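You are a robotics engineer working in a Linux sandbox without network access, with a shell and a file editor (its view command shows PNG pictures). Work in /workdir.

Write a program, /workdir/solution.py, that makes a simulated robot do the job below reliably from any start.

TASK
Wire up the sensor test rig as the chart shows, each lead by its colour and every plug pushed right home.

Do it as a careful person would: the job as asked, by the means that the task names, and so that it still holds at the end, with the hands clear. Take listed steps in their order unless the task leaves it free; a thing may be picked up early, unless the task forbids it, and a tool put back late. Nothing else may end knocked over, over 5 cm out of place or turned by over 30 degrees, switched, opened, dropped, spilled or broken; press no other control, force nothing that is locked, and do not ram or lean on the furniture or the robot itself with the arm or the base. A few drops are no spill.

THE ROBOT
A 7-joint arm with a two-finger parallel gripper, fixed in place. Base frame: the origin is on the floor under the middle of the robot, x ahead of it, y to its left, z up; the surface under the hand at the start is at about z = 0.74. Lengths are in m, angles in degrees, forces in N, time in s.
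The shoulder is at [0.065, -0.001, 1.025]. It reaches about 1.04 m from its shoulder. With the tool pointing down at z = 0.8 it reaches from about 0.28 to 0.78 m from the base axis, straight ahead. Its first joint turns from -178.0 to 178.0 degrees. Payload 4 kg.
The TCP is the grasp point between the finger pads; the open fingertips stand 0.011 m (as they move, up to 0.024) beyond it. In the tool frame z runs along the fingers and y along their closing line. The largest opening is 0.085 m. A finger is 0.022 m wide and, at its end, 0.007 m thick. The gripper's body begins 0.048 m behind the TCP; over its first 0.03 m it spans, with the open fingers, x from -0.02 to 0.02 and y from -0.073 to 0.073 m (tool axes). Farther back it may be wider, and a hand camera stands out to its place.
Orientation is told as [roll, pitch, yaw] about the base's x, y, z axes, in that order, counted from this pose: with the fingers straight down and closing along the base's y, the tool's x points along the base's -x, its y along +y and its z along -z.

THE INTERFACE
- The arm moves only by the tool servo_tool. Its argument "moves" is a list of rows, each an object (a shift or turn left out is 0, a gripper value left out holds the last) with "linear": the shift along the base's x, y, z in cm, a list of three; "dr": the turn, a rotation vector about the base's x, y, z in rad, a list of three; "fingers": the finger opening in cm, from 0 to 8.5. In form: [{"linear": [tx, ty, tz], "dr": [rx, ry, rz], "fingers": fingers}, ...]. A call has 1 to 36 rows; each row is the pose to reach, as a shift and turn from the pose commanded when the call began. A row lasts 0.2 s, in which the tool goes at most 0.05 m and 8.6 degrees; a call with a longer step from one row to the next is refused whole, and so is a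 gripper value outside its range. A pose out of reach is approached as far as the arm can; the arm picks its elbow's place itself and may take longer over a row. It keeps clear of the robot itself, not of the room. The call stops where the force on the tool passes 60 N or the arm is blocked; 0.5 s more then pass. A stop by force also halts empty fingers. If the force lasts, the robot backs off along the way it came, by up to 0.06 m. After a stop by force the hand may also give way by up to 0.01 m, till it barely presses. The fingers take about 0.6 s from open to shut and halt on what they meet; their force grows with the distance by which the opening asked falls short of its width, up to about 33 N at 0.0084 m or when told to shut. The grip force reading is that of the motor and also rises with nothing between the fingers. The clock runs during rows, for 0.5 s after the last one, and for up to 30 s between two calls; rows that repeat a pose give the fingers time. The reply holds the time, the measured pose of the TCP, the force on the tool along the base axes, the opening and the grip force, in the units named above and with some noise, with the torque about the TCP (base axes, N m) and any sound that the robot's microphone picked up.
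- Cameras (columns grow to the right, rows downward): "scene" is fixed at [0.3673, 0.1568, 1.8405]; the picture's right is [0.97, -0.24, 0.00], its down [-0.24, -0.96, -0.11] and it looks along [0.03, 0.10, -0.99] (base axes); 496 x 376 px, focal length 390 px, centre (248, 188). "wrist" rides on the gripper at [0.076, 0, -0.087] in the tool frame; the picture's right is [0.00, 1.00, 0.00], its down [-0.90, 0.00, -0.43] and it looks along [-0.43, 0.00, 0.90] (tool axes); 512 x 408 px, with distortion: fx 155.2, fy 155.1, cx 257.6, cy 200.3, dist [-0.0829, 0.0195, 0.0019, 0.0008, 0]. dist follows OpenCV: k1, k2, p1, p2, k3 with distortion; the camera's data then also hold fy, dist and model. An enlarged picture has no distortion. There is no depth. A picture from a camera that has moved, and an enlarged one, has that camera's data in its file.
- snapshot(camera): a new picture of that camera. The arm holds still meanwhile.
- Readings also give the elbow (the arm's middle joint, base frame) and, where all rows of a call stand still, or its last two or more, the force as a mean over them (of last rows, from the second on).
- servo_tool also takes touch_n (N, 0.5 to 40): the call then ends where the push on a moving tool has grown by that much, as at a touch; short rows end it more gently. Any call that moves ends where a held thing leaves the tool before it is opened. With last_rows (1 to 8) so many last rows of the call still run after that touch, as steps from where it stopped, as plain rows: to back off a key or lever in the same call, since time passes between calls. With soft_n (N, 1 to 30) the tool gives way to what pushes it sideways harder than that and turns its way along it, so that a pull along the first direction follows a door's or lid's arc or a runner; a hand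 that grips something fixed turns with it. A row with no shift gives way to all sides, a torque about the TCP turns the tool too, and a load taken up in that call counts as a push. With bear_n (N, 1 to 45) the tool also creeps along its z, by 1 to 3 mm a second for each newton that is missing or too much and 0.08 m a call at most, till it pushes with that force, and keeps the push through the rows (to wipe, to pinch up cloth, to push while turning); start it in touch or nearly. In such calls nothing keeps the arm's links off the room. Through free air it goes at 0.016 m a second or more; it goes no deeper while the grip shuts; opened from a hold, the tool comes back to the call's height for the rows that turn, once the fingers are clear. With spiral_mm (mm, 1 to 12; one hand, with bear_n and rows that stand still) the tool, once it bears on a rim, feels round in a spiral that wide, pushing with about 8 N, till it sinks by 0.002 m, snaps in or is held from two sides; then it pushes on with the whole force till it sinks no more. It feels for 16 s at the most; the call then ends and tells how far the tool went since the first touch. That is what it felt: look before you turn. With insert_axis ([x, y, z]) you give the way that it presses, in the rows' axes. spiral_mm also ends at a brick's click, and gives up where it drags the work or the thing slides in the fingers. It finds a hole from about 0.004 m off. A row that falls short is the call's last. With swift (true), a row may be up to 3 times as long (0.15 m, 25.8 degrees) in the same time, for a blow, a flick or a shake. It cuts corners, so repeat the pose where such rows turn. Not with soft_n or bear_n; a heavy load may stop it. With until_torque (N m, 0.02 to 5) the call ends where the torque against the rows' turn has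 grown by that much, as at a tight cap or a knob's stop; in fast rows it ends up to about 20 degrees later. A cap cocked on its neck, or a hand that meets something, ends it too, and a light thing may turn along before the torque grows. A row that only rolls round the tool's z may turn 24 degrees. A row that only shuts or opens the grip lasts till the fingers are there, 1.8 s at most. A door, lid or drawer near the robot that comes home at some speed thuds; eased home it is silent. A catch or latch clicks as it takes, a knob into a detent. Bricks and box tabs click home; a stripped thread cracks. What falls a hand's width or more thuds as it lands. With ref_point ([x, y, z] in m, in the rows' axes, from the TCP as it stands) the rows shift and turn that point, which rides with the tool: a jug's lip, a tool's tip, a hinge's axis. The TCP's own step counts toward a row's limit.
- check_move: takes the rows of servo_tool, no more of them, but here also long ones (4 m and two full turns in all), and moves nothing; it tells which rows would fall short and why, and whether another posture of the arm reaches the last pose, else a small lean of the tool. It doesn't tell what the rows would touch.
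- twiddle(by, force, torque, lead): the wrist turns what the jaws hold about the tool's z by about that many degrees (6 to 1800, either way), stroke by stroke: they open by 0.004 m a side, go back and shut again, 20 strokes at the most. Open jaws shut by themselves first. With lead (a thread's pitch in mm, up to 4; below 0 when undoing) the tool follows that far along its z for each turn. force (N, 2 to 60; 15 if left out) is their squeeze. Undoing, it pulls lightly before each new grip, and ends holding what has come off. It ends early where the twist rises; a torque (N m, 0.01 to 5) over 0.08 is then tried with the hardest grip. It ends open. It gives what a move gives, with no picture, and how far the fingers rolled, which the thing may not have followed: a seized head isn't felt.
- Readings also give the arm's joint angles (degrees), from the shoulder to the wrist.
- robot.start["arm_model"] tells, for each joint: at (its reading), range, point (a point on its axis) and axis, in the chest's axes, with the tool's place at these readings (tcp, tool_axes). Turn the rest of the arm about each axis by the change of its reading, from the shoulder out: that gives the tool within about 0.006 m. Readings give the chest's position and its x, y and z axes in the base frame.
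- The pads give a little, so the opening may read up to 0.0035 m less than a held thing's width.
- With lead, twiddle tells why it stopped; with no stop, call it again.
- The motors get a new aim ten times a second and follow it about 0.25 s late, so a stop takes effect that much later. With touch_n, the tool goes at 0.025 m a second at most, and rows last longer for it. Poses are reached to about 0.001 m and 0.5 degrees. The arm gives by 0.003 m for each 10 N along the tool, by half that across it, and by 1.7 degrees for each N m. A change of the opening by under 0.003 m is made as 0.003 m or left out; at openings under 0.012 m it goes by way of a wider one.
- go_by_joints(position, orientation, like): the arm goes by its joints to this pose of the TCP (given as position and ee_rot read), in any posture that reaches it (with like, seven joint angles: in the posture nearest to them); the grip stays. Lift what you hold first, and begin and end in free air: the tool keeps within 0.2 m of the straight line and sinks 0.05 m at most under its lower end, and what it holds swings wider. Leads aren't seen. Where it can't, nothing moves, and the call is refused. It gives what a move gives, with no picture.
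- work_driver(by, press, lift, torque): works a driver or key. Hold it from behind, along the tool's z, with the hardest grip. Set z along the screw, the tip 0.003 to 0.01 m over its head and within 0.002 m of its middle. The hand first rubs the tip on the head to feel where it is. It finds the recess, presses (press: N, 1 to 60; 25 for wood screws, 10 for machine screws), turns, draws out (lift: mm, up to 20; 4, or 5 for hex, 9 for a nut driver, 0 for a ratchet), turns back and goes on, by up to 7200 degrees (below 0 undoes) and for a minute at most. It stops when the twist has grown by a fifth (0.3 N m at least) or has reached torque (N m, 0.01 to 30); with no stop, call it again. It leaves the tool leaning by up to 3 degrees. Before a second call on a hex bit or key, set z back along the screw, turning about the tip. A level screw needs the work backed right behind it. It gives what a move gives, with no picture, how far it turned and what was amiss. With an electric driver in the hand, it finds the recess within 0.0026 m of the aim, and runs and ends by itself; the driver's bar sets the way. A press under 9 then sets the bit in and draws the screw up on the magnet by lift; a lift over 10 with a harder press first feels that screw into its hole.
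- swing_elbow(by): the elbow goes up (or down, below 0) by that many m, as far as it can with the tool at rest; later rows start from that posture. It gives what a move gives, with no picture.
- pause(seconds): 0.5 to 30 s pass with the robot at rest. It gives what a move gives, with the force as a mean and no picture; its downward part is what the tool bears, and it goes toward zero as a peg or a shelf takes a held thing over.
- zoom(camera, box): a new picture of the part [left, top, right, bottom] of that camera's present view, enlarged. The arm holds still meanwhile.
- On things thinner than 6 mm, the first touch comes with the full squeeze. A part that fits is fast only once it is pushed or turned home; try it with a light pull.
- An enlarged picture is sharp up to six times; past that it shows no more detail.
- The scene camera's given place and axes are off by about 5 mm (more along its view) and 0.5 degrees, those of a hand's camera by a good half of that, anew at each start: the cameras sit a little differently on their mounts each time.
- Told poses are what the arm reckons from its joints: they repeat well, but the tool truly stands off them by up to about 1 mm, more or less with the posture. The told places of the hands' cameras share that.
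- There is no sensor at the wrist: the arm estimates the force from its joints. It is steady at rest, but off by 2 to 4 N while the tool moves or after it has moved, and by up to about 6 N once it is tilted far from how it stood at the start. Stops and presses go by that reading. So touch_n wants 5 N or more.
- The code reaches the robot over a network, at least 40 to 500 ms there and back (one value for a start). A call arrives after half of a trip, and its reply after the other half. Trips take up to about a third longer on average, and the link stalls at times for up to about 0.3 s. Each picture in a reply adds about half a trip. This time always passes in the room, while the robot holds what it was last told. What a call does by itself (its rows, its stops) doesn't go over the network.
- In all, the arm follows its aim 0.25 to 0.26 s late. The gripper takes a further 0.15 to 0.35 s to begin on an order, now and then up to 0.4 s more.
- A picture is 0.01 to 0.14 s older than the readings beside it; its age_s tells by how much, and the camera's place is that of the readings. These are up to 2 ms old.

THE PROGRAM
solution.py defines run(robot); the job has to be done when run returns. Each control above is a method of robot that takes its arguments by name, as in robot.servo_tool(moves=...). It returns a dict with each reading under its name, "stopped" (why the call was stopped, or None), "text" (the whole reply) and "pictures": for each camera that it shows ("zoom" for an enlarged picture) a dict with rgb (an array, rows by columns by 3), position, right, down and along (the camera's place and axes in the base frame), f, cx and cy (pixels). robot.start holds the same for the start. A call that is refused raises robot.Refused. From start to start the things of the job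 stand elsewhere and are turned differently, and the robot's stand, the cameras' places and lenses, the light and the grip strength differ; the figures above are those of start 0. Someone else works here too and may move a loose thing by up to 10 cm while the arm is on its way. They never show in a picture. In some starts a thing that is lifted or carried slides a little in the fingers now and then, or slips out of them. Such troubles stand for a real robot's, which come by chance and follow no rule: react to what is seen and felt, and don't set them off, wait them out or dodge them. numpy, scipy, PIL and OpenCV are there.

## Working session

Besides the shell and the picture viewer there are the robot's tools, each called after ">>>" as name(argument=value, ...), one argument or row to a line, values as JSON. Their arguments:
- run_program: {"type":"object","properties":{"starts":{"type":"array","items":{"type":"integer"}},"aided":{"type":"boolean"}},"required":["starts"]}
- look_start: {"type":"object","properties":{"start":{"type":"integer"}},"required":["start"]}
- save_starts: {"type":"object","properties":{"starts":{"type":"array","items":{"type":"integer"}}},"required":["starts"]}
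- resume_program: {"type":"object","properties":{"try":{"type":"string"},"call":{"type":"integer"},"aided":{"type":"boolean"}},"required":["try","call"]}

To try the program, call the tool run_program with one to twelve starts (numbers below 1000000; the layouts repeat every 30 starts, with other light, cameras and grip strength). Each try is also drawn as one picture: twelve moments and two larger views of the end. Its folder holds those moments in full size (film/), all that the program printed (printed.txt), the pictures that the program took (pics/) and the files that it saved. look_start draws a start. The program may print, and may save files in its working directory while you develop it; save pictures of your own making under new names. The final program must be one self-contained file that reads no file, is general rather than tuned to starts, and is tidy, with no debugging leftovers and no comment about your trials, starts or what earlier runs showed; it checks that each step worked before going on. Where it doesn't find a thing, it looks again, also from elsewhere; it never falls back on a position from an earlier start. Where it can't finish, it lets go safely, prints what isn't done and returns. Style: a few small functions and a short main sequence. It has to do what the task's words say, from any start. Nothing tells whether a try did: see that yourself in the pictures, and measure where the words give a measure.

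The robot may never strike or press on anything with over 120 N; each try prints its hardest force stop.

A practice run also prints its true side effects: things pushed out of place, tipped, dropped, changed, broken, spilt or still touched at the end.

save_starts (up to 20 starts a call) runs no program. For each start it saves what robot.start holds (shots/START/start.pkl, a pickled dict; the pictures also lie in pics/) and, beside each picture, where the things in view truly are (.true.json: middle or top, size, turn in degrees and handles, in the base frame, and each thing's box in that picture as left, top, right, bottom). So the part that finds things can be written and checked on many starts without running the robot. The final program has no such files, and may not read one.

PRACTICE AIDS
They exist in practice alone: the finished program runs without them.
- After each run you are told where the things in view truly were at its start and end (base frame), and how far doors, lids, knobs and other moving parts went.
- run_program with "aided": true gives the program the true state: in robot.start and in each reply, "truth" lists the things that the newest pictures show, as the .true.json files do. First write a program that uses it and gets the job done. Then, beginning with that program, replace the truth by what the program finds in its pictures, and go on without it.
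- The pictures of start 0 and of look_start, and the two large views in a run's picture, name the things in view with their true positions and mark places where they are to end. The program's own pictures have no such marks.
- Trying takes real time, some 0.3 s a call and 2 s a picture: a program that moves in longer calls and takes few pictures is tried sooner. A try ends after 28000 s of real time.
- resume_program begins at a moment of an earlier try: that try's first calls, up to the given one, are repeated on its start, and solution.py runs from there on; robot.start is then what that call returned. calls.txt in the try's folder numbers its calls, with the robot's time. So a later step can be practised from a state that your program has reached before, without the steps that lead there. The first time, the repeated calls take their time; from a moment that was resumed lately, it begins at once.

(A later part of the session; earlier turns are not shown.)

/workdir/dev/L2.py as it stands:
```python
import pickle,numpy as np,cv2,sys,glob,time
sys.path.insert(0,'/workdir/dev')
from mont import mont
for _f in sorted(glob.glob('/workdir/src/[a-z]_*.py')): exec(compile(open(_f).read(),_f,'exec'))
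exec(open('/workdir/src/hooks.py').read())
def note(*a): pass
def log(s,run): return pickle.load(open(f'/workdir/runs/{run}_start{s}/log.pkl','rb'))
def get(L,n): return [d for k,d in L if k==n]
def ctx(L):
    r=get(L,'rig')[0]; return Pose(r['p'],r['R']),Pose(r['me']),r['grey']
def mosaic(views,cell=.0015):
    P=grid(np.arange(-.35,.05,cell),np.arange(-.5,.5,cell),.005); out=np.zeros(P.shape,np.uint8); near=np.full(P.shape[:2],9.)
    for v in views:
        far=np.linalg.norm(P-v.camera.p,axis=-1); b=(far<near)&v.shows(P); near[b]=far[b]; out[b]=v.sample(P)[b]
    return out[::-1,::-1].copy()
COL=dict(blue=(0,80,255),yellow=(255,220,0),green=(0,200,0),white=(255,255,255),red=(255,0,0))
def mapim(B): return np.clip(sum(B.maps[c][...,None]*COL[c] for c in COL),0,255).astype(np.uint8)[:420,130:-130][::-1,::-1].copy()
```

```bash
cd /workdir; cat src/d_hand.py src/e_plan.py
```

```text
# ---------------------------------------------------------------- handling plugs

def grip_on(kind, pitch, high=False):
    """The tool's pose in a plug's frame. A high grip keeps the fingertips above cords beside the plug."""
    tips = (0.0048 if high else 0.0008) + PAD * abs(np.sin(np.radians(pitch)))
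    return hand_pose((-0.014, 0, tips - kind.height / 2), pitch=pitch) * Pose((0, 0, -TIP))


def hand_is_clear(hand, seated):
    """Whether the nearly shut hand keeps off the wall, the rig and the plugs in it."""
    slices = ((PAD, 0.02, TIP), (PAD, 0.022, 0), (0.015, 0.042, -0.018), (0.02, 0.07, -0.048), (0.04, 0.045, -0.08))
    points = [grid([-x, x], np.linspace(-y, y, 9), z).reshape(-1, 3) for x, y, z in slices]
    x, y, z = hand.at(np.vstack(points + [grid(0.11, [-0.03, 0, 0.03], -0.07)])).T
    clear = z > np.select([x > 0.04, x > 0.002, x > -0.004, x > -0.01], [0.13, 0.105, 0.072, 0.015], -1)
    for name in seated:
        clear &= (z > 0.052) | (x < -0.042) | (abs(y - SOCKET_Y[name]) > 0.012)
    return clear.all() and y.max() < WALL_Y


def come_down(arm, goal):
    """Lower the hand to a pose, feeling its way at the end. Returns how far above it the hand stopped."""
    if not arm.move(goal + 0.025 * UP, goal + 0.01 * UP, step=0.005, touch_n=8):
        arm.move(goal, step=0.002, touch_n=8)
    note('  down', arm.state['stopped'], 1000 * (arm.pose.p - goal.p), arm.force)
    return arm.pose.p[2] - goal.p[2]


def let_go(arm):
    arm.grip(max(arm.width, 0.012) + 0.008)
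    arm.move(arm.pose + (-0.005, 0, 0.035), step=0.02)


def pick_up(arm, plug, grip, goal):
    """Look closely at a plug and grip it. Returns its pose in the tool's frame."""
    kind = KIND[plug.colour]
    way = [plug.pose.toward(goal, part) * grip for part in (0, 0.5, 1)]
    travel(arm, plug.pose * grip + 0.04 * UP, then=way, fingers=kind.width + SLACK)
    view = arm.look(plug.pose.at(grid([-0.05, 0.02], [-0.03, 0.03], 0)))
    plug = fit_plug(view, plug.colour, plug.pose, (0.007, 0.006, 0, 14, 0))
    keep('hover', pic=vd(view), pose=pp(plug.pose), fit=plug.fit, colour=plug.colour)
    note('  hover', round(plug.fit, 2), np.array(arm.state['joint angles']))
    if plug.fit < 0.25:
        raise Trouble(f"the {plug.colour} plug is no longer where it was")
    if come_down(arm, plug.pose * grip) > 0.0025:
        raise Trouble(f"something is in the way of the fingers at the {plug.colour} plug")
    held = (grip + UP * (arm.pose.p[2] - (plug.pose * grip).p[2])).inverse()
    arm.grip(0)
    note('  grip', arm.width, arm.force)
    if abs(arm.width - kind.width) > 0.0012:
        raise Trouble(f"the fingers did not close on the {plug.colour} plug's sides")
    return held


def carry(arm, held, goal):
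    """Take a held plug over the other leads to a pose, and stop if its cord catches."""
    start = arm.pose * held
    over = [Pose((min(pose.p[0], -0.075), pose.p[1], 0.06), pose.R) for pose in (start, goal)]
    stop = arm.move(*[pose * held.inverse() for pose in (start + 0.012 * UP, *over, goal)], step=0.025, touch_n=10)
    note('  carried', stop, arm.width, arm.force, 1000 * ((arm.pose * held).p - goal.p), np.array(arm.state['joint angles']))
    if arm.width < 0.005:
        raise Trouble("the plug slipped out of the fingers")
    if np.linalg.norm((arm.pose * held).p - goal.p) > 0.005:
        raise Trouble("the plug could not be carried all the way")


def lay_down(arm, held, spot):
    carry(arm, held, spot + 0.025 * UP)
    come_down(arm, spot * held.inverse() + 0.0005 * UP)
    let_go(arm)


def push_home(arm, held):
    """Push a plug that is before or in its socket till it snaps, feeling for the hole if it meets the rim."""
    def depth():
        return (arm.pose * held).p[0]

    def snapped():
        note('  push', arm.state['stopped'], arm.state.get('heard'), round(1000 * depth(), 1), arm.force)
        return "snap" in str(arm.state.get("heard"))

    for force in (22, 30, 36):
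        arm.move(arm.pose + AHEAD * (0.018 - depth()), step=0.001, touch_n=force)
        if snapped() or force > 22 and depth() > -0.001:
            return
        if depth() < -0.005:
            arm.rows([{}] * 3, bear_n=26, spiral_mm=3, insert_axis=list(arm.frame.R[:, 0]))
            if snapped():
                return
    if depth() < -0.005:
        arm.move(arm.pose + -0.02 * AHEAD, step=0.004)
        raise Trouble("the plug did not go into its socket")


def plug_in(arm, held, name):
    """Bring a held plug before its socket, check the two against each other, and push it home."""
    colour, socket = COLOUR_AT[name], socket_pose(name)
    kind = KIND[colour]
    carry(arm, held, socket + -(kind.nose + 0.012) * AHEAD)
    view = arm.look((arm.pose * held).at(grid([-0.04, 0.03], [-0.015, 0.015], 0)))
    guess = arm.hand_in(view) * held
    reach = (0, 0, 0.005, 0, 0) if colour == "white" else (0.006, 0, 0.005, 0, 15)  # white's rear end hardly shows
    plug = fit_plug(view, colour, guess, reach, held=True)
    slip = guess.inverse() * plug.pose
    hole = find_socket(view, socket, kind, 0.003)
    note('  inhand', round(plug.fit, 2), 1000 * slip.p, round(slip.pitch, 1), 'hole', None if hole is None else 1000 * socket.local(hole))
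    keep('inhand', pic=vd(view), guess=pp(guess), seen=pp(plug.pose), colour=colour, socket=name, state=st(arm))
    if np.linalg.norm(slip.p) > 0.004 or abs(slip.pitch) > 8:
        raise Trouble("the plug has slid in the fingers")
    arm.move(Pose((socket.p if hole is None else hole) - (kind.nose + 0.002) * AHEAD) * held.inverse(), step=0.005)
    push_home(arm, held)
    let_go(arm)


def make_sure(arm, name):
    """Whether a socket has its plug right home. One that stands out is pushed once or twice more."""
    kind, socket = KIND[COLOUR_AT[name]], socket_pose(name)
    gap = plug_in_socket(arm, name)
    for _ in range(2):
        if gap is None or gap < HOME:
            break
        grip = grip_on(kind, next((pitch for pitch in (15, 5) if arm.reaches(socket * grip_on(kind, pitch))), 25))
        hand = (socket + -gap * AHEAD) * grip
        travel(arm, hand + 0.035 * UP, then=[hand], fingers=kind.width + SLACK)
        come_down(arm, hand)
        arm.grip(0)
        push_home(arm, grip.inverse())
        let_go(arm)
        gap = plug_in_socket(arm, name)
    return gap is not None and gap < HOME


# ---------------------------------------------------------------- handling cords

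def faces_away(plug):
    return abs(plug.pose.yaw) > 100


def pinches(place, seated):
    """The hand's poses, either way round, for pinching what lies on the bench at this pose."""
    hands = [hand_pose((*place.p[:2], TIP - 0.0003), place.yaw + flip) for flip in (0, 180)]
    return [hand for hand in hands if hand_is_clear(hand, seated)]


def haul(arm, way, thickness=CORD, **guard):
    """Pinch a lead at the first pose and let it go at the last; if it doesn't get there, bring it back."""
    note(' haul', 1000 * way[0].p[:2], round(way[0].yaw), '->', 1000 * way[-1].p[:2], round(way[-1].yaw), 't', arm.state['time_s'])
    travel(arm, way[0] + 0.04 * UP, then=way, fingers=thickness + 0.012)
    come_down(arm, way[0])
    arm.grip(0)
    note('  cord', arm.width)
    if not 0.002 < arm.width < thickness + 0.001:
        raise Trouble("the fingers did not close on the lead")
    stop = arm.move(*way[1:], step=0.025, **guard)
    note('  hauled', stop, arm.width, arm.force, 1000 * arm.pose.p)
    if np.linalg.norm(arm.pose.p - way[-1].p) > 0.02:
        if arm.width < 0.002:
            raise Trouble("the lead slipped out of the fingers")
        arm.move(way[1], way[0] + 0.005 * UP, step=0.015, touch_n=9)
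        raise Trouble("the lead could not be taken all the way")
    let_go(arm)


def swing_up(hand, toward):
    """Poses that raise the middle of a lead till it hangs free, over plugs that lie this far from it."""
    arc = [hand + toward * (1 - np.cos(angle)) + 0.19 * np.sin(angle) * UP for angle in np.radians([0, 25, 55, 90])]
    return arc + [arc[-1] + 0.07 * UP]


def way_across(arm, bench, ends, seated, y):
    """The hand's way to lift a lead by its middle and lay it down at y with its plugs toward the rig, or None."""
    plugs = np.mean([end.place for end in ends], axis=0)
    options = [(abs(number - 32), place, end.side) for end in ends if end.plug
               for number, place in bench.free_cord(end.plug) if number > 27]
    for _, place, side in sorted(options, key=lambda option: option[0])[::2]:
        for forward, x, start in product((0.85, 0.4), (-0.265, -0.235), pinches(place, seated)):
            end = Pose((x, y, place.p[2] + 0.004), turn(90 * side)) * place.inverse() * start
            way = swing_up(start, forward * (plugs - place.p) * (1, 1, 0)) + swing_up(end, 0.19 * AHEAD)[::-1]
            if hand_is_clear(end, seated) and arm.reaches(way[0], way[-1], way[4], way[5], way[4].toward(way[5], 0.5)):
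                return way
    return None


def tug(arm, bench, end, partner, seated, by_cord):
    """Draw a plug that can't be gripped neatly out onto the open bench; one that faces away is turned outward."""
    plug, (x, y, z) = end.plug, end.place
    goals = [plug.pose + (-0.07 if x > -0.15 else 0.06, np.clip(-0.2 * y, -0.05, 0.05), 0)]
    if faces_away(plug):
        spread = [Pose((back, y + end.side * out, z), turn(90 * end.side)) for out in (0.13, 0.07, 0) for back in (-0.2, -0.16)]
        goals = [goal for goal in spread if np.linalg.norm(goal.p - partner.place) < 0.33] + goals
    body = [(plug.pose * Pose(-0.014 * AHEAD), 0.02)]
    cord = [(place, CORD) for number, place in bench.free_cord(plug) if number > 3]
    for (place, thickness), goal in product(cord + body if by_cord else body + cord, goals):
        for start in pinches(place, seated):
            finish = goal * plug.pose.inverse() * start + 0.003 * UP
            if hand_is_clear(finish, seated) and arm.reaches(start, finish, start.toward(finish, 0.5)):
                note(' tug', plug.colour, 1000 * plug.pose.p[:2], thickness)
                return haul(arm, [start, start + 0.025 * UP, finish + 0.025 * UP, finish], thickness, touch_n=9)
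    raise Trouble(f"the {plug.colour} lead can't be reached")


# ---------------------------------------------------------------- what to do next

End = namedtuple("End", "side socket plug place")
Move = namedtuple("Move", "cost plug goal socket")


def under_loop(place, colour):
    """Whether a plug at this place would come to lie under that lead's loop."""
    left, right = (SOCKET_Y[name] for name in CHART[colour])
    return place[0] > 0.41 * (left - right) - 0.255 and right - 0.028 < place[1] < left + 0.028


def middle_of(colour):
    return np.mean([SOCKET_Y[name] for name in CHART[colour]])


def laid_at(y):
    """Where the plugs come to lie if a lead is laid down at y."""
    return [np.array([-0.07, y + offset, 0]) for offset in (0.035, -0.035)]


def tangles(places, above):
    """The best order for plugging leads, and how badly they would then be hooked round each other."""
    clash = {(first, later): (later in above[first]) + 2 * any(under_loop(place, first) for place in places[later])
             for first, later in permutations(places, 2)}
    return min((sum(clash[pair] for pair in combinations(order, 2)), sum(clash[order[0], later] for later in order[1:]), order)
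               for order in permutations(places))


def choose_lead(bench, loose, slots, efforts):
    """The lead to take next, and the y at which to lay it aside, or None if it is to be plugged in."""
    places = {colour: [plug.pose.p for plug in plugs] for colour, plugs in loose.items()}
    above = {colour: bench.lying_on(plugs) & set(loose) for colour, plugs in loose.items()}
    cords = {colour: np.array(places[colour] + [pose.p for plug in plugs for pose in bench.cord(plug)])
             for colour, plugs in loose.items()}
    cost, blocked, order = tangles(places, above)
    note('above', {k: v for k, v in above.items() if v}, cost, blocked, order)
    options = [(np.inf, order[0], None)]
    for colour, y in product(efforts if blocked else (), slots):
        gaps = {other: abs(cords[other][:, 1] - y).min() for other in loose if other != colour}
        after = {other: above[other] - {colour} | ({colour} if gap < 0.065 else set()) for other, gap in gaps.items()}
        left = tangles({**places, colour: laid_at(y)}, {**after, colour: set()})[0]
        if left < cost:
            crowd = sum(ramp(gap, 0.085, 0.03) for gap in gaps.values())
            effort = efforts[colour] + 10 * len(above[colour]) + 1.3 * crowd ** 2 + 0.3 * abs(y - middle_of(colour))
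            options.append((left + effort, colour, y))
    return min(options, key=lambda option: option[0])[1:]


def ends_of(bench, plugs, seated):
    """A lead's left and right end, matched to its sockets so that its legs don't cross."""
    names = CHART[plugs[0].colour]
    ends = [(plug, plug.pose.p) for plug in plugs] + [(None, bench.cord(plugs[0])[-1].p)]
    if seated.intersection(names):
        ends = [(None, socket_pose(name).p) if name in seated else ends[0] for name in names]
    else:
        leftward = sum(plug.pose.R[:, 1] for plug in plugs) + (0, 0.5, 0)
        ends = sorted(ends[:2], key=lambda end: end[1] @ leftward, reverse=bool(leftward[1] > 0))
    return [End(side, name, *end) for side, name, end in zip((1, -1), names, ends)]


def possible_moves(bench, ends, seated, aside):
    """Moves of a lead's plugs, best first: into a socket if the cord allows it, else to a clear spot on the way."""
    moves = []
    for end, partner in permutations(ends):
        if end.plug is None:
            continue
        colour, socket = end.plug.colour, socket_pose(end.socket)
        aim = socket.p if aside is None else np.array([0, aside, 0])
        awkward = min(1, bench.clutter(colour, end.plug.pose))

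        def strain(goal):
            apart = goal - partner.place
            return 100 * max(0, 0.045 - end.side * apart[1], np.linalg.norm(apart[:2]) - 0.285)

        if aside is None and (partner.socket in seated or not strain(socket.p)):
            moves.append(Move(awkward - 10 + np.linalg.norm(socket.p - partner.place), end.plug, socket, end.socket))
        for spot in grid(np.arange(-0.17, -0.04, 0.025), np.arange(-0.44, 0.47, 0.01), KIND[colour].height / 2).reshape(-1, 3):
            if strain(spot) < 3 and np.linalg.norm(spot - end.place) > 0.015:
                gain = abs(end.place - aim)[:2].sum() - abs(spot - aim)[:2].sum()
                crowd = 3 * bench.clutter(colour, Pose(spot), 0.024)
                moves.append(Move(awkward + strain(spot) + crowd - 8 * gain, end.plug, Pose(spot), None))
    return sorted(moves, key=lambda move: move.cost)


def choose_grip(arm, move, seated, high=False):
    """A grip with which the arm can make this move, or None."""
    for pitch in (0, 5, -5) if high else (15, 5, 25) if move.socket else (15, 5, -5, 25, -15, -25):
        grip = grip_on(KIND[move.plug.colour], pitch, high)
        way = [move.plug.pose.toward(move.goal, part) * grip for part in (0, 1, 0.5)]
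        if hand_is_clear(way[0], seated) and (move.socket or hand_is_clear(way[1], seated)) and arm.reaches(*way):
            return grip
    return None


def make_move(arm, move, grip, spare):
    """Take a plug to its goal; if that goes wrong, lay it on a spare spot or back where it was."""
    note(' move', move.plug.colour, 1000 * move.plug.pose.p[:2], round(move.plug.pose.yaw), '->', move.socket or 1000 * move.goal.p[:2], 'cost', round(float(move.cost), 1), 'pitch', round(-grip.pitch), 't', arm.state['time_s'])
    held = pick_up(arm, move.plug, grip, move.goal)
    origin = arm.pose * held
    try:
        if move.socket:
            plug_in(arm, held, move.socket)
        else:
            lay_down(arm, held, move.goal)
    except Trouble:
        if arm.width > 0.005:
            at_socket = np.linalg.norm((arm.pose * held).p - move.goal.p) < 0.04
            reachable = (spot for spot in spare if at_socket and arm.joints.strain(arm.frame * spot * grip, arm.side) <= 45)
            lay_down(arm, held, next(reachable, origin))
        raise


def move_a_plug(arm, bench, ends, seated, aside, misses):
    """Make the best move that the arm can make; after misses try a high grip, and then a tug."""
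    moves = possible_moves(bench, ends, seated, aside)
    backward = [end.plug for end in ends if end.plug and faces_away(end.plug) and end.place[0] > -0.15]
    plug = backward[0] if backward else moves[0].plug
    moves = [move for move in moves if move.plug is plug][:30]
    covered = bench.clutter(plug.colour, plug.pose, 0.003) > 0.15
    high = bench.clutter(plug.colour, plug.pose) > 0.15 or misses % 5 == 2
    for move in () if covered or backward or misses % 5 > 2 else moves:
        grip = None if high and move.socket else choose_grip(arm, move, seated, high)
        if grip is not None:
            make_move(arm, move, grip, [other.goal for other in moves if not other.socket and hand_is_clear(other.goal * grip, seated)])
            inspect(arm, seated, [move.socket] if move.socket else [])
            return
    end, partner = ends if ends[0].plug is plug else ends[::-1]
    tug(arm, bench, end, partner, seated, by_cord=covered != (misses % 2 == 1))


def lies_badly(arm, bench, ends, seated):
    """Whether a loose lead is far from its sockets, under a plugged one, or has a plug that is hard to grip."""
    if not all(end.plug and not faces_away(end.plug) for end in ends):
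        return True
    colour = ends[0].plug.colour
    return (min(abs(end.place[1] - SOCKET_Y[end.socket]) for end in ends) > 0.2
            or any(under_loop(end.place, other) for end in ends for other in bench.lying_on([end.plug]))
            or any(bench.clutter(colour, end.plug.pose, 0.003) > 0.15 for end in ends)
            or any(choose_grip(arm, Move(0, end.plug, end.plug.pose, None), seated) is None for end in ends))


def slot_before_sockets(bench, colour, slots):
    def cost(y):
        return 10 * max(0.07, abs(y - middle_of(colour))) + sum(bench.clutter(colour, Pose(p), 0.024) for p in laid_at(y))

    return min(slots, key=cost)


# ---------------------------------------------------------------- the job

def inspect(arm, seated, names):
    """Look at these sockets, and note which have their plugs right home."""
    for name in names:
        if make_sure(arm, name):
            seated.add(name)
        else:
            seated.discard(name)


def find_loose(arm, seated):
    """A plan of the bench and the loose plugs on it; if they don't add up, look again from elsewhere."""
    for stations in ((-0.34, -0.1, 0.14, 0.38), (-0.45, -0.22, 0.02, 0.26, 0.47)):
        bench, loose, doubtful = survey(arm, stations), {}, []
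        for colour, names in CHART.items():
            found, wanted = bench.plugs(colour, seated), len(set(names) - seated)
            loose[colour] = found[:wanted]
            if sum(plug.fit > 0.62 for plug in found) < wanted or sum(plug.fit > 0.72 for plug in found) > wanted:
                doubtful += names
        note('loose', doubtful, ' '.join(f"{c[0]}{p.fit:.2f}({1000 * p.pose.p[0]:.0f},{1000 * p.pose.p[1]:.0f},{p.pose.yaw:.0f})" for c in loose for p in loose[c]))
        if not doubtful or len(stations) > 4:
            return bench, {colour: plugs for colour, plugs in loose.items() if plugs}
        inspect(arm, seated, doubtful)


def wire_up(arm, seated):
    """Move leads and plugs until all are home, or until that has been tried long enough."""
    slots = [y for y in SLOTS if arm.reaches(hand_pose((-0.075, y, 0.285)))]
    lifts, misses, turns = Counter(), Counter(), Counter()
    while True:
        bench, loose = find_loose(arm, seated)
        loose = {colour: plugs for colour, plugs in loose.items() if turns[colour] < 18}
        if not loose:
            return
        ends = {colour: ends_of(bench, plugs, seated) for colour, plugs in loose.items()}
        begun = [colour for colour in loose if seated.intersection(CHART[colour])]
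        urgent = begun + [colour for colour in loose if any(map(faces_away, loose[colour]))]
        efforts = {colour: 0.3 * lifts[colour] + (way_across(arm, bench, ends[colour], seated, 0.35) is None)
                   for colour in loose if not begun and lifts[colour] < 5 and turns[colour] < 10}
        colour, aside = (urgent[0], None) if urgent else choose_lead(bench, loose, slots, efforts)
        y = aside
        if colour in efforts and aside is None and (misses[colour] % 5 == 2 or lies_badly(arm, bench, ends[colour], seated)):
            y = slot_before_sockets(bench, colour, slots)
        way = None if y is None else way_across(arm, bench, ends[colour], seated, y)
        note('LEAD', colour, aside is not None, y and round(y, 2))
        turns[colour] += 1
        try:
            if way:
                lifts[colour] += 1
                haul(arm, way)
            else:
                move_a_plug(arm, bench, ends[colour], seated, aside, misses[colour])
            misses[colour] = 0
        except Trouble as trouble:
            note(' TROUBLE', trouble)
            misses[colour] += 1
            let_go(arm)


def run(robot):
    arm, seated = Arm(robot), set()
    try:
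        find_rig(arm)
        for _ in range(2):
            wire_up(arm, seated)
            inspect(arm, seated, SOCKET_Y)
            if len(seated) == len(SOCKET_Y):
                break
    except (Trouble, robot.Refused) as trouble:
        print("Stopped:", trouble)
    finally:
        dump()
    let_go(arm)
    missing = [name for name in SOCKET_Y if name not in seated]
    print("Not plugged in: " + ", ".join(missing) if missing else "All ten plugs are home.")
```

```bash
cd /workdir; cat src/b_rig.py src/c_see.py src/hooks.py; ls dev; ls runs | tail -12
```

```text
# ---------------------------------------------------------------- finding the rig

def match_rig(view, middle, reach, yaws, cell):
    """Slide the rig's coloured parts over a plan view. Returns the best pose and how well it fits."""
    steps = np.arange(-reach - 0.45, reach + 0.45, cell)
    low, top = (view.sample(grid(middle[0] + steps, middle[1] + steps, z), border=cv2.BORDER_CONSTANT)
                for z in (0.009, 0.068))
    core = slice(len(steps) // 4, -len(steps) // 4)
    grey = bench_grey(low[core, core])
    red, blue, light = tints(top, grey)
    maps = {"teal": ramp(-red, 0.25, 0.5) * ramp(abs(blue), 0.35, 0.2),
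            "white": ramp(light, 0.15, 0.4), "dark": ramp(-light, 0.3, 0.6) * top.any(-1)}
    maps = {name: cv2.blur(image, (int(0.05 / cell) | 1,) * 2) for name, image in maps.items()}
    red, blue, _ = tints(low, grey)
    maps["wood"] = cv2.GaussianBlur(ramp(red, 0.03, 0.2) * ramp(red, 0.7, 0.5) * ramp(-blue, 0.08, 0.35), (0, 0), 0.8)
    marks = [("teal", 0.037, -0.325, 6), ("teal", -0.05, -0.325, -2), ("teal", 0.125, -0.325, -2),
             ("teal", 0.037, -0.41, -2), ("white", 0.035, -0.16, 2), ("white", 0.03, -0.238, 2), ("dark", 0.035, 0.18, 2)]
    marks += [("wood", x, y, weight) for y in np.linspace(-0.35, 0.31, 14) for x, weight in ((-0.004, 0.7), (-0.025, -0.5))]
    border, best = int(0.45 / cell), (Pose(), 0)
    size = len(steps) - 2 * border
    for yaw in yaws:
        total, R = np.zeros((size, size), np.float32), turn(yaw)
        for name, x, y, weight in marks:
            i, j = np.round(R[:2, :2] @ (x, y) / cell).astype(int) + border
            total += weight * maps[name][i:i + size, j:j + size]
        i, j = np.unravel_index(total.argmax(), total.shape)
        if total[i, j] > best[1]:
            best = Pose((middle[0] + steps[i + border], middle[1] + steps[j + border], 0), R), total[i, j]
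    return best


def find_socket(view, socket, kind, reach):
    """Where a dark hole with a light rim shows in the plane of the front near a socket, or None."""
    cell = 0.00012
    ring = np.arange(-70, 71) * cell
    y, z = np.meshgrid(ring, ring, indexing="ij")
    out_y, out_z = abs(y) - kind.hole[0] / 2, abs(z) - kind.hole[1] / 2
    out = np.hypot(y, z) - kind.hole[0] / 2 if kind is JACK else np.maximum(out_y, out_z)
    rim, inner = np.exp(-((out - 0.0004) / 0.0004) ** 2), np.exp(-((out + 0.0005) / 0.0004) ** 2)
    steps = np.arange(-70 - int(reach / cell), 71 + int(reach / cell)) * cell
    front = view.sample(socket.at(grid(0, steps, steps)), log_light(view.rgb.min(-1), 0.6))
    upright, sides = out_y > out_z, []
    for part in (upright & (y > 0), upright & (y < 0), ~upright & (z > 0), ~upright & (z < 0)):
        kernel = rim * part / (rim * part).sum() - inner * part / (inner * part).sum()
        sides.append(cv2.matchTemplate(front, kernel.astype(np.float32), cv2.TM_CCORR))
    sides = np.sort(sides, axis=0)
    score = (sides[0] + 2 * sides[1] + sides[2]) / 4
    i, j = np.unravel_index(score.argmax(), score.shape)
    return socket.at((0, steps[70 + i], steps[70 + j])) if score[i, j] > 0.12 else None


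def fit_rig(rig, views, reach):
    """The rig's pose from the sockets that the front views show, and how many of them agree."""
    sights = []
    for view, names in zip(views, GROUPS):
        for name in names:
            point = find_socket(view, rig * socket_pose(name), KIND[COLOUR_AT[name]], reach)
            if point is not None:
                sights.append((socket_pose(name).p, view.camera.p, unit(point - view.camera.p)))
    if len(sights) < 4:
        return rig, 0

    def misses(change):
        moved = rig * Pose(change[:3] / 1000, turn(change[3]))
        return 1000 * np.ravel([np.cross(moved.at(socket) - eye, ray) for socket, eye, ray in sights])

    fit = least_squares(misses, np.zeros(4), loss="soft_l1", f_scale=0.3)
    agreed = np.sum(np.linalg.norm(fit.fun.reshape(-1, 3), axis=1) < 1.5)
    return rig * Pose(fit.x[:3] / 1000, turn(fit.x[3])), agreed


def front_view(arm, names):
    """Look at the sockets of these names, which lie close enough to show between the open fingers."""
    ys = [SOCKET_Y[name] for name in names]
    return look_from(arm, hand_pose((-0.05, np.mean(ys), 0.125), pitch=12),
                     grid([-0.03, 0], [min(ys) - 0.025, max(ys) + 0.025], [0.035, 0.06]))


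def calibrate(arm):
    """Learn how the hand's camera sits, from the open fingers' edges, and the bench's grey behind them."""
    edges = [((PAD, 0.0435, 0.0071), (PAD, 0.048, 0.0071), (0, 0, 1)),
             ((0.007, 0.0425, 0.0107), (-0.007, 0.0425, 0.0107), (0, -1, 0)),
             ((-PAD, 0.0425, 0.005), (-PAD, 0.0425, -0.013), (0, -1, 0))]
    inside, outside = (np.vstack([(np.linspace(a, b, 10) + gap * np.array(normal)) * (1, side, 1)
                                  for a, b, normal in edges for side in (1, -1)]) for gap in (-3e-4, 3e-4))
    poses = [hand_pose((-0.16, y, 0.10), pitch=-10) for y in (-0.2, 0.05, 0.3)]
    views = [look_from(arm, pose, pose.at(grid([-0.015, 0.015], [-0.055, 0.055], 0.011))) for pose in poses]
    lights = [cv2.GaussianBlur(np.sqrt(view.rgb.astype(np.float32).mean(-1)), (0, 0), 1) for view in views]

    def score(shifts):
        bench, finger = (np.array([view.sample(arm.hand_in(view).at(points) - (shifts @ view.camera.R.T)[:, None], light)
                                   for view, light in zip(views, lights)]) for points in (outside, inside))
        return np.minimum(bench - finger, 3).mean((0, 2))

    shift, fit = maximise(score, (0.008, 0.008, 0.011), rounds=12)
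    note('calib', 1000 * shift, fit)
    arm.mount_error = arm.mount_error * Pose(shift)
    arm.grey = bench_grey(views[1].rgb)


def close_in(arm, scene):
    """Set the arm's frame to the rig's: roughly from the scene, then from above, then by the sockets."""
    rig, fit = match_rig(View(scene, arm.frame), (0.45, 0), 0.6, np.arange(-120, 120, 1.5), 0.004)
    note('scene', fit)
    if fit < 8:
        return False
    arm.frame *= rig
    above = look_from(arm, hand_pose((-0.14, 0, 0.24), pitch=10))
    rig, fit = match_rig(above, (0, 0), 0.06, np.arange(-7, 7, 0.4), 0.002)
    note('wrist', fit)
    if fit < 9:
        return False
    arm.frame *= rig
    calibrate(arm)
    views, rig = [front_view(arm, names) for names in GROUPS], Pose()
    for reach in (0.012, 0.003):
        rig, agreed = fit_rig(rig, views, reach)
    arm.frame *= rig
    note('rig', arm.frame.p * 1000, arm.frame.yaw, agreed)
    keep('rig', p=arm.frame.p, R=arm.frame.R, me=arm.mount_error.p, grey=arm.grey)
    return agreed >= 6


def find_rig(arm):
    """Find the rig; if that fails, swing the arm out of the scene camera's way and look again."""
    for bearing in (None, -60, 45, 0):
        if bearing is not None:
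            arm.move(Pose((*arm.pose.p[:2], 0.34), arm.pose.R))
            arm.frame = Pose((0, 0, BENCH_Z))
            arm.go(turn(bearing) @ (0.35, 0, 0.34), arm.side)
        if close_in(arm, arm.robot.snapshot(camera="scene")["pictures"]["scene"]):
            return
    raise Trouble("the rig can't be found")


# ---------------------------------------------------------------- finding plugs

Plug = namedtuple("Plug", "colour pose fit")


def likeness(view, colour):
    """How much each pixel has a lead's colour; for white, which has none, how light it is."""
    if colour == "white":
        return 2 * log_light((view.rgb * view.grey.mean() / view.grey).min(-1))
    red, blue, _ = tints(cv2.GaussianBlur(view.rgb, (0, 0), 0.7), view.grey)
    tint = (red + 1j * blue) / complex(*TINTS[colour])
    return (ramp(abs(tint), 0.25, 0.7) * ramp(abs(np.angle(tint)), 0.4, 0.2)).astype(np.float32)


def lead_maps(view, points, cell):
    """For each colour, where its lead shows on a plane of points that lie a cell apart."""
    maps = {colour: view.sample(points, likeness(view, colour)) for colour in CHART}
    brightest = view.sample(points, log_light((view.rgb * view.grey.mean() / view.grey).max(-1)))
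    ground = cv2.medianBlur((40 * brightest).astype(np.uint8), int(0.045 / cell) | 1) / np.float32(40)
    maps["white"] = ramp(maps["white"] / 2 - ground, 0.1, 0.26) * (points[..., 0] > EDGE_X)
    return maps


def plug_shape(kind):
    """Points on and round a plug and its cord, with weights that add up to 1 where one lies."""
    half, side = kind.length / 2, kind.width / 2
    parts = [(1.0, np.linspace(1.5e-3 - half, half - 1.5e-3, 8), np.linspace(1e-3 - side, side - 1e-3, 5)),
             (0.4, -half - np.linspace(0.002, 0.022, 6), [-0.0007, 0.0007]),
             (-0.5, np.linspace(-half, half, 5), [-side - 0.005, -side - 0.003, side + 0.003, side + 0.005]),
             (-0.3, -half - np.linspace(0.004, 0.012, 3), [-0.007, -0.0055, 0.0055, 0.007]),
             (-0.15, half + np.linspace(0.003, 0.009, 3), [-0.004, 0, 0.004]),
             (-0.3, half + kind.nose + np.linspace(0.004, 0.012, 3), [-0.001, 0.001])]
    points = [grid(xs, ys, 0).reshape(-1, 3) for _, xs, ys in parts]
    weights = [np.full(len(block), part[0] / len(block) / 1.4) for part, block in zip(parts, points)]
    return np.vstack(points), np.concatenate(weights)


class Bench:
    """A plan of the leads on the bench, put together from views from above."""
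    CELL = 0.001
    XS, YS = np.arange(-0.36, 0.12, CELL), np.arange(-0.66, WALL_Y, CELL)

    def __init__(self, views):
        points = grid(self.XS, self.YS, 0.005)
        x, y = points[..., 0], points[..., 1]
        off_board = (x < -0.005) | (y < BOARD_Y[0] - 0.01) | (y > BOARD_Y[1] + 0.01)
        nearest = np.full(x.shape, np.inf)
        self.maps = {colour: np.zeros(x.shape, np.float32) for colour in CHART}
        for view in views:
            far = np.linalg.norm(points - view.camera.p, axis=-1)
            better = off_board & (far < nearest) & view.shows(points)
            nearest[better] = far[better]
            for colour, image in lead_maps(view, points, self.CELL).items():
                self.maps[colour][better] = image[better]
        self.others = {colour: np.max([self.maps[c] for c in CHART if c != colour], axis=0) for colour in CHART}

    def sample(self, image, points):
        cells = (np.asarray(points)[..., 1::-1] - (self.YS[0], self.XS[0])) / self.CELL
        flat = cv2.remap(image, cells.reshape(len(cells), -1, 2).astype(np.float32), None, cv2.INTER_LINEAR)
        return flat.reshape(cells.shape[:-1])

    def plugs(self, colour, seated):
        """The places, best first, where a plug's shape shows in this colour, but for those in sockets."""
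        kind, image = KIND[colour], self.maps[colour]
        i, j = np.nonzero(cv2.blur(image, (7, 7)) > 0.7)
        middles = np.column_stack([self.XS[i], self.YS[j], 0 * i + kind.height / 2])[::1 + len(i) // 5000]
        for name in seated.intersection(CHART[colour]):
            middles = middles[(middles[:, 0] < -0.035) | (abs(middles[:, 1] - SOCKET_Y[name]) > 0.035)]
        if not len(middles):
            return []
        shape, weights = plug_shape(kind)
        yaws, found = np.arange(-180, 180, 5), []
        fits = np.array([self.sample(image, middles[:, None] + shape @ turn(yaw).T) @ weights for yaw in yaws])
        while fits.max() > 0.4 and len(found) < 2:
            k, n = np.unravel_index(fits.argmax(), fits.shape)
            middle = Pose(middles[n], turn(yaws[k]))
            found.append(Plug(colour, middle * Pose(AHEAD * kind.length / 2), fits[k, n]))
            fits[:, (abs(middle.local(middles)) < (0.03, 0.011, 1)).all(1)] = 0
        return found

    def cord(self, plug):
        """Poses along a plug's cord up to its middle, each facing the way to the plug."""
        poses = [plug.pose * Pose((-KIND[plug.colour].length - 0.004, 0, 0))]
        bends, strip = np.linspace(-24, 24, 17), grid(-np.linspace(0.003, 0.018, 6), [-0.0015, 0, 0.0015], 0)
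        image = np.maximum(self.maps[plug.colour], 0.3 * self.others[plug.colour])
        while len(poses) < 36:
            ways = [poses[-1] * Pose(R=turn(bend)) for bend in bends]
            seen = self.sample(image, [way.at(strip) for way in ways]).mean((1, 2)) - 0.002 * abs(bends)
            poses.append(ways[seen.argmax()] * Pose((-0.006, 0, 0)))
            if seen.max() < 0.15:
                break
        return poses

    def free_cord(self, plug):
        """The places on a plug's cord that lie on the bench with no other lead close by, with their numbers."""
        return [(number, place) for number, place in enumerate(self.cord(plug))
                if self.sample(self.maps[plug.colour], [place.p])[0] > 0.5 and place.p[0] > EDGE_X
                and self.clutter(plug.colour, place * Pose(0.014 * AHEAD), 0.014) < 0.1]

    def lying_on(self, plugs):
        """The colours that show where the cord of these plugs should: leads that lie across it."""
        points = np.array([pose.at(grid(np.arange(0, 0.006, 0.001), 0, 0)) for plug in plugs for pose in self.cord(plug)])
        hidden = (self.sample(self.maps[plugs[0].colour], points) < 0.4) & (points[..., 0] > EDGE_X)
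        return {colour for colour, image in self.maps.items() if np.sum(hidden & (self.sample(image, points) > 0.6)) >= 2}

    def clutter(self, colour, pose, half_width=0.018):
        """The area (cm2) of other leads on and beside a plug that lies at this pose."""
        patch = grid(np.arange(-0.028, 0, 0.002), np.arange(-half_width, half_width + 1e-4, 0.002), 0)
        return 0.04 * self.sample(self.others[colour], pose.at(patch)).sum()


def survey(arm, stations):
    views = [look_from(arm, hand_pose((-0.065, y, 0.215), pitch=-4), grid([-0.32, 0.07], [y - 0.18, y + 0.18], 0))
             for y in sorted(stations, reverse=bool(arm.pose.p[1] > 0))]
    keep('survey', pics=[vd(v) for v in views])
    return Bench(views)


def outline(kind, eye, held):
    """Points on a plug's outline as an eye sees it, and their outward normals, in the plug's frame."""
    half = np.array([kind.length, kind.width, kind.height]) / 2 - kind.rounding
    points, normals = [], []
    for axis in range(1 if held else 0, 3):  # the pads hide a held plug's long edges
        along = np.eye(3)[axis]
        for signs in ((1, 1), (1, -1), (-1, 1), (-1, -1)):
            corner = np.insert(signs, axis, 0)
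            for part in np.linspace(-1, 1, (9, 9, 3)[axis]):
                point = (corner + part * along) * half - (kind.length / 2, 0, 0)
                normal = unit(np.cross(along, eye - point))
                normal *= np.sign(normal @ corner)
                behind_boot = axis == 1 and corner[0] < 0 and abs(point[1]) < 0.0042
                if (normal * corner > -0.01).all() and not behind_boot:
                    points.append(point + kind.rounding * normal)
                    normals.append(normal)
    for back, radius in ((0.0055, 0.003), (0.007, 0.0029), (0.0085, 0.0027)):
        point = -(kind.length + back) * AHEAD
        for sign in (1, -1):
            normals.append(sign * unit(np.cross(AHEAD, eye - point)))
            points.append(point + radius * normals[-1])
    return np.array(points), np.array(normals)


def fit_plug(view, colour, guess, reach, held=False, weight=1):
    """Fit a plug's outline to a picture, within a reach from the guess in x, y, z, yaw and pitch."""
    kind, image = KIND[colour], weight * likeness(view, colour)
    pivot = -AHEAD * kind.length / 2
    points, normals = outline(kind, guess.local(view.camera.p), held)
    ends = abs(normals[:, 1]) < 0.5
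    weights = np.where(ends, 0.5 / ends.sum(), 0.5 / (~ends).sum())
    doubt = np.array([0.002, 0.002, 0.0015, 3, 4]) if held else np.inf
    best = np.zeros(5)
    for gap, scale in ((0.0009, 1.0), (0.0003, 0.25)):
        pairs = np.vstack([points - gap * normals, points + gap * normals]) - pivot
        smooth = cv2.GaussianBlur(image, (0, 0), 0.4 * gap * view.picture["f"] / np.linalg.norm(guess.p - view.camera.p))

        def score(changes):
            changes = changes + best
            R = Rotation.from_euler("ZY", changes[:, 3:] * (1, -1), degrees=True).as_matrix()
            values = view.sample(guess.at(pairs @ R.transpose(0, 2, 1) + (pivot + changes[:, :3])[:, None]), smooth)
            steps = np.tanh(1.5 * (values[:, :len(points)] - values[:, len(points):]))
            return steps @ weights - 0.02 * np.log1p(((changes / doubt) ** 2).sum(1))

        change, fit = maximise(score, scale * np.array(reach))
        best = best + change
    return Plug(colour, guess * Pose(pivot + best[:3], turn(*best[3:])) * Pose(-pivot), fit)


def plug_in_socket(arm, name):
    """Look at a socket. Returns how far its plug stands out, or None if it has none."""
    colour, view = COLOUR_AT[name], front_view(arm, [name])
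    light = cv2.GaussianBlur(view.rgb.max(-1), (0, 0), 0.7).astype(np.float32)
    coloured = light[likeness(view, colour) > 0.8]
    not_glow = ramp(light / np.percentile(coloured, 75), 0.15, 0.55) if colour != "white" and coloured.size else 1
    guess = socket_pose(name) + -0.003 * AHEAD
    plug = fit_plug(view, colour, guess, (0.006, 0.002, 0, 4, 0), weight=np.float32(not_glow))
    note('  seat', name, round(plug.fit, 2), 1000 * socket_pose(name).local(plug.pose.p))
    keep('seated', pic=vd(view), socket=name)
    return -plug.pose.p[0] if plug.fit > 0.58 else None


import pickle
LOG = []
def keep(name, **data):
    LOG.append((name, data))
def dump():
    pickle.dump(LOG, open('log.pkl', 'wb'))
def vd(view):
    return dict(view.picture)
def pp(pose):
    return (pose.p, pose.R)
def note(*a):
    with open('notes.txt', 'a') as f:
        print(*a, file=f)
def st(arm):
    return {k: v for k, v in arm.state.items() if k not in ('pictures', 'arm_model')}
np.set_printoptions(precision=2, suppress=True, linewidth=170)
L.py
L2.py
base.py
cal.py
cal2.py
cal3.py
collect.py
cr.py
exp1.py
exp2.py
exp_creep.py
exp_flip.py
exp_var.py
exp_var2.py
geo.py
hooks.py
hv.py
ih.py
ih2.py
kin.py
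mont.py
p1_core.py
p2_rig.py
p3_plugs.py
plans.pkl
res.sh
resume_tail.py
rigs.pkl
show.sh
sv.py
sv2.py
t1.py
t10.py
t11.py
t12.py
t13.py
t14.py
t15.py
t16.py
t17.py
t18.py
t2.py
t3.py
t4.py
t5.py
t6.py
t7.py
t8.py
t9.py
walls.py
019_start4
020_start4
021_start0
022_start0
023_start10
023_start11
023_start12
023_start14
023_start15
023_start7
023_start8
023_start9
```

```bash
cd /workdir; cat dev/show.sh dev/res.sh; sh dev/show.sh 023_start15 | cut -c1-220 | head -70
```

```text
# compact story of a run
grep -E "^LEAD|^ move|^ haul|TROUBLE|^ tug|STOP|short|hauled stop" /workdir/runs/$1/notes.txt | sed 's/; the commanded pose is now the measured one//; s/\.[0-9]* */ /g; s/cost.*pitch/p/' | sed "s/stopped in row [0-9]*: the force on the tool changed.*got/TOUCH/" | cut -c1-110 | awk '/^LEAD/{printf "\n"} {printf "%s |", $0}' | uniq -c | tail -${2:-60}
# one line per try: counts of lifts, tugs, troubles
for d in /workdir/runs/$1_*; do n=$d/notes.txt; echo "$(basename $d) $(tail -1 $d/printed.txt | cut -c1-40) | hauls $(grep -c '^ haul' $n) tugs $(grep -c '^ tug' $n) moves $(grep -c '^ move' $n) | $(grep -E '^(calib|rig)' $n | awk '{printf "%s ", $NF}' | cut -c1-4,9-) z $(grep '^rig' $n | tr -d '[]' | awk '{print $4}') | $(grep TROUBLE $n | sed 's/ TROUBLE //' | sort | uniq -c | tr -s ' ' | tr '\n' ';')"; done
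      1 
      1 LEAD blue True 0  | move blue [-117 -8 ] -5 -> [-45 160 ] p 15 t 102  |
      1 LEAD blue True 0  | haul [-246 59 ] 54 -> [-265 460 ] 90 t 196  |
      1 LEAD green False None | move green [-46 13 ] -10 -> LAN 2 p 15 t 264  |
      1 LEAD green False None | move green [-61 -88 ] -10 -> RADIO p 15 t 324  |
      1 LEAD red False -0  | tug red [ -15 -323 ] 0  | haul [ -62 -351 ] 33 -> [-132 -301 ] 33 t 402  |  short None [-0 0 0 ] [-3 , 74 , -1 , 3 , 0 , 101 , -99 ] | TROUBLE the arm fell short of its goal |
      1 LEAD red False -0  | tug red [ -15 -323 ] 0  | haul [ -62 -351 ] 33 -> [-132 -301 ] 33 t 462  |
      1 LEAD red False -0  | tug red [  40 -412 ] 0  | haul [-175 -441 ] -51 -> [-245 -391 ] -51 t 533  | TROUBLE out of the arm's reach |
      1 LEAD red False -0  | tug red [  41 -412 ] 0  | haul [-174 -442 ] -51 -> [-244 -392 ] -51 t 565  | TROUBLE out of the arm's reach |
      1 LEAD red False -0  | tug red [  40 -412 ] 0  | haul [-175 -441 ] -51 -> [-245 -391 ] -51 t 607  | TROUBLE out of the arm's reach |
      1 LEAD red False -0  | tug red [  40 -412 ] 0  | haul [-175 -441 ] -51 -> [-245 -391 ] -51 t 638  | TROUBLE out of the arm's reach |
      1 LEAD red False -0  | tug red [  40 -412 ] 0  | haul [-175 -441 ] -51 -> [-245 -391 ] -51 t 680  | TROUBLE out of the arm's reach |
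      1 LEAD red False -0  | tug red [  41 -412 ] 0  | haul [-174 -442 ] -51 -> [-244 -392 ] -51 t 712  | TROUBLE out of the arm's reach |
      1 LEAD red False -0  | tug red [  40 -412 ] 0  | haul [-175 -442 ] -51 -> [-245 -392 ] -51 t 754  | TROUBLE out of the arm's reach |
      1 LEAD red False -0  | tug red [  41 -412 ] 0  | haul [-174 -442 ] -51 -> [-244 -392 ] -51 t 785  | TROUBLE out of the arm's reach |
      1 LEAD red False None | tug red [  40 -412 ] 0  | haul [-175 -441 ] -51 -> [-245 -391 ] -51 t 827  | TROUBLE out of the arm's reach |
      1 LEAD red False None | tug red [  40 -412 ] 0  | haul [-175 -441 ] -51 -> [-245 -391 ] -51 t 858  | TROUBLE out of the arm's reach |
      1 LEAD red False None | tug red [  41 -412 ] 0  | haul [-174 -442 ] -51 -> [-244 -392 ] -51 t 899  | TROUBLE out of the arm's reach |
      1 LEAD red False None | tug red [  41 -412 ] 0  | haul [-174 -442 ] -51 -> [-244 -392 ] -51 t 929  | TROUBLE out of the arm's reach |
      1 LEAD red False None | tug red [  40 -412 ] 0  | haul [-175 -441 ] -51 -> [-245 -391 ] -51 t 968  | TROUBLE out of the arm's reach |
      1 LEAD red False None | tug red [  41 -412 ] 0  | haul [-174 -442 ] -51 -> [-244 -392 ] -51 t 998  | TROUBLE out of the arm's reach |
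      1 LEAD red False None | tug red [  40 -412 ] 0  | haul [-175 -441 ] -51 -> [-245 -391 ] -51 t 1040  | TROUBLE out of the arm's reach |
      1 LEAD red False None | tug red [  40 -412 ] 0  | haul [-175 -441 ] -51 -> [-245 -391 ] -51 t 1069  | TROUBLE out of the arm's reach |
      1 LEAD white False -0  | haul [-277 145 ] 70 -> [-265 -160 ] 90 t 1113  |
      1 LEAD white False None | move white [ -68 -223 ] -5 -> RECEIVER p 15 t 1186  |
      1 LEAD white False None | move white [ -74 -145 ] -20 -> [-45 -40 ] p 0 t 1262  |
      1 LEAD white False None | move white [-48 -38 ] 15 -> USB 2 p 15 t 1334  |
      1 LEAD yellow False None | move yellow [-169 230 ] -20 -> [-45 60 ] p 15 t 1410  |
      1 LEAD yellow False None | move yellow [-132 335 ] 45 -> SCANNER p 15 t 1470  |
      1 LEAD yellow False None | move yellow [-42 56 ] -15 -> LAN 1 p 15 t 1551  |
      1 LEAD blue False 0  | haul [-269 453 ] 83 -> [-265 180 ] 90 t 1625  |
      1 LEAD blue False None | move blue [-82 148 ] 20 -> USB 1 p 15 t 1691  |
      1 LEAD blue False None | move blue [-77 201 ] -15 -> CAMERA p 15 t 1766  |
      1 LEAD red False -0  | tug red [  41 -412 ] 0  | haul [-174 -442 ] -51 -> [-244 -392 ] -51 t 1931  | TROUBLE out of the arm's reach |
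      1 LEAD red False -0  | tug red [  40 -412 ] 0  | haul [-175 -441 ] -51 -> [-245 -391 ] -51 t 1962  | TROUBLE out of the arm's reach |
      1 LEAD red False -0  | tug red [  40 -412 ] 0  | haul [-175 -441 ] -51 -> [-245 -391 ] -51 t 2003  | TROUBLE out of the arm's reach |
      1 LEAD red False -0  | tug red [  40 -412 ] 0  | haul [-175 -441 ] -51 -> [-245 -391 ] -51 t 2033  | TROUBLE out of the arm's reach |
      1 LEAD red False -0  | tug red [  40 -412 ] 0  | haul [-175 -441 ] -51 -> [-245 -391 ] -51 t 2074  | TROUBLE out of the arm's reach |
      1 LEAD red False -0  | tug red [  40 -412 ] 0  | haul [-175 -441 ] -51 -> [-245 -391 ] -51 t 2104  | TROUBLE out of the arm's reach |
      1 LEAD red False -0  | tug red [  40 -412 ] 0  | haul [-175 -441 ] -51 -> [-245 -391 ] -51 t 2144  | TROUBLE out of the arm's reach |
      1 LEAD red False -0  | tug red [  40 -412 ] 0  | haul [-175 -441 ] -51 -> [-245 -391 ] -51 t 2174  | TROUBLE out of the arm's reach |
      1 LEAD red False -0  | tug red [  41 -412 ] 0  | haul [-174 -442 ] -51 -> [-244 -392 ] -51 t 2214  | TROUBLE out of the arm's reach |
      1 LEAD red False -0  | tug red [  40 -412 ] 0  | haul [-175 -441 ] -51 -> [-245 -391 ] -51 t 2245  | TROUBLE out of the arm's reach |
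      1 LEAD red False None | tug red [  40 -412 ] 0  | haul [-175 -441 ] -51 -> [-245 -391 ] -51 t 2285  | TROUBLE out of the arm's reach |
      1 LEAD red False None | tug red [  40 -412 ] 0  | haul [-175 -441 ] -51 -> [-245 -391 ] -51 t 2315  | TROUBLE out of the arm's reach |
      1 LEAD red False None | tug red [  41 -412 ] 0  | haul [-174 -442 ] -51 -> [-244 -392 ] -51 t 2354  | TROUBLE out of the arm's reach |
      1 LEAD red False None | tug red [  40 -412 ] 0  | haul [-175 -441 ] -51 -> [-245 -391 ] -51 t 2384  | TROUBLE out of the arm's reach |
      1 LEAD red False None | tug red [  40 -412 ] 0  | haul [-175 -441 ] -51 -> [-245 -391 ] -51 t 2424  | TROUBLE out of the arm's reach |
      1 LEAD red False None | tug red [  41 -412 ] 0  | haul [-174 -442 ] -51 -> [-244 -392 ] -51 t 2454  | TROUBLE out of the arm's reach |
      1 LEAD red False None | tug red [  40 -412 ] 0  | haul [-175 -441 ] -51 -> [-245 -391 ] -51 t 2493  | TROUBLE out of the arm's reach |
      1 LEAD red False None | tug red [  40 -412 ] 0  | haul [-175 -441 ] -51 -> [-245 -391 ] -51 t 2523  | TROUBLE out of the arm's reach |
```

```bash
cd /workdir; head -40 runs/023_start15/notes.txt | cut -c1-250; cat dev/sv2.py; python dev/sv2.py 023 15:0:9; ls runs/023_start15
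```

```text
scene 12.568478
wrist 14.074253
calib [-3.84 -0.08 -2.42] 1.9750946
rig [573.41 254.26 740.13] 45.0390764868719 10
loose [] b0.95(-117,-8,-5) b0.85(-133,-111,-10) y0.96(-170,231,-20) y0.81(-135,330,-20) g0.96(-47,13,-10) g0.90(-62,-89,-10) w0.96(-77,169,-5) w0.86(-91,63,-10) r0.97(42,-412,30) r0.94(-15,-324,30)
above {'green': {'blue'}} 4 4 ('blue', 'green', 'red', 'white', 'yellow')
LEAD blue True 0.46
 move blue [-117.05   -8.22] -5 -> [-45. 160.] cost -1.9 pitch 15 t 102.0
  hover 0.85 [  10.6   32.4   -6.1  119.   -12.7   15.5 -143.4]
  down None [-1.1   0.24 -0.06] [ 0.42 -0.   -0.9 ]
  grip 0.0159 [ 0.42  0.28 -0.9 ]
  carried None 0.0159 [-0.43 -1.56 -0.4 ] [ 0.59 -0.73 -0.91] [  47.7   36.     8.8  115.2  -23.    15.6 -154.9]
  down stopped in row 6: the force on the tool changed by as much as was asked; the commanded pose now lies on the row's line, as far along as the tool got [ 1.28 -0.12  6.7 ] [-0.21 -1.63  0.7 ]
loose [] b0.94(-50,161,30) b0.85(-135,-112,-30) y0.96(-171,232,-20) y0.80(-135,330,-20) g0.95(-47,14,-10) g0.89(-62,-87,-5) w0.95(-76,169,-5) w0.89(-92,64,-10) r0.96(42,-412,30) r0.94(-15,-323,30)
above {'white': {'blue'}} 4 4 ('blue', 'green', 'red', 'white', 'yellow')
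LEAD blue True 0.46
 haul [-246.48   59.87] 54 -> [-265.  460.] 90 t 196.0
  down None [-0.03 -0.2   0.57] [ 0.07 -1.48 -0.7 ]
  cord 0.0027
  hauled None 0.0027 [ 1.27 -0.   -1.  ] [-264.19  460.04   27.97]
loose [] b0.97(-75,491,-10) b0.92(-79,425,15) y0.95(-170,231,-20) y0.80(-135,330,-20) g0.96(-46,14,-10) g0.93(-62,-89,-15) w0.96(-76,169,-5) w0.88(-90,63,-10) r0.97(41,-412,30) r0.95(-15,-323,30)
above {} 0 0 ('green', 'red', 'white', 'yellow', 'blue')
LEAD green False None
 move green [-46.3   13.76] -10 -> LAN 2 cost -9.9 pitch 15 t 264.9
  hover 0.86 [  27.    36.     4.2  109.7  -14.9   20.1 -155.6]
  down None [-1.04  0.06 -0.16] [ 0.21  0.21 -2.5 ]
  grip 0.014 [ 0.64 -0.07 -1.7 ]
  carried None 0.014 [ 0.14 -0.85 -0.2 ] [ 0.16  0.3  -0.56] [  20.1   39.1   -1.5  103.6  -12.6   23.9 -145.5]
  inhand 0.79 [ 1.61  0.   -1.41] 1.9 hole [0.   0.24 0.24]
  push stopped in row 29: the force on the tool changed by as much as was asked; the commanded pose now lies on the row's line, as far along as the tool got snap 0.5 [-2.62 -1.2   0.9 ]
  seat LAN 2 0.78 [1.06 0.22 0.  ]
loose [] b0.98(-75,491,-10) b0.93(-81,427,20) y0.96(-170,231,-20) y0.80(-135,330,-20) g0.90(-61,-88,-10) w0.96(-76,169,-5) w0.89(-91,63,-10) r0.96(41,-412,30) r0.94(-16,-324,30)
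LEAD green False None
 move green [-61.3  -88.24] -10 -> RADIO cost -9.8 pitch 15 t 324.3
  hover 0.85 [  10.3   38.9   -1.2  102.6  -12.8   25.3 -145.5]
  down None [-0.37  0.08 -0.06] [ 0.78 -1.34 -1.  ]
  grip 0.014 [ 0.42 -1.27 -1.  ]
  carried None 0.014 [-0.28 -0.14 -2.3 ] [ 0.11 -0.61 -0.61] [   2.3   47.3   -5.7   84.7   -8.3   36.9 -134.7]
  inhand 0.8 [ 2.52  0.   -0.82] 1.1 hole [ 0.    0.36 -0.24]
  push stopped in row 29: the force on the tool changed by as much as was asked; the commanded pose now lies on the row's line, as far along as the tool got snap -0.3 [-1.91 -2.61 -2.2 ]
exec(open('/workdir/dev/L2.py').read())
if __name__=='__main__':
    ims=[]
    for arg in sys.argv[2:]:
        s,_,ks=arg.partition(':')
        L=log(s,sys.argv[1]); rig,me,grey=ctx(L); S=get(L,'survey')
        for k in (eval('list(np.r_['+ks+'])') if ks else range(len(S))):
            im=mosaic([View(p,rig,me,grey) for p in S[k]['pics']],.0018); cv2.putText(im,f'{s}:{k%len(S)}',(4,200),0,.6,(255,255,255),2); ims.append(im)
    mont(ims,'/tmp/a.png',3 if len(ims)>4 else 2,1)
calls.txt
film
film.png
log.pkl
notes.txt
pics
printed.txt
solution.py
```

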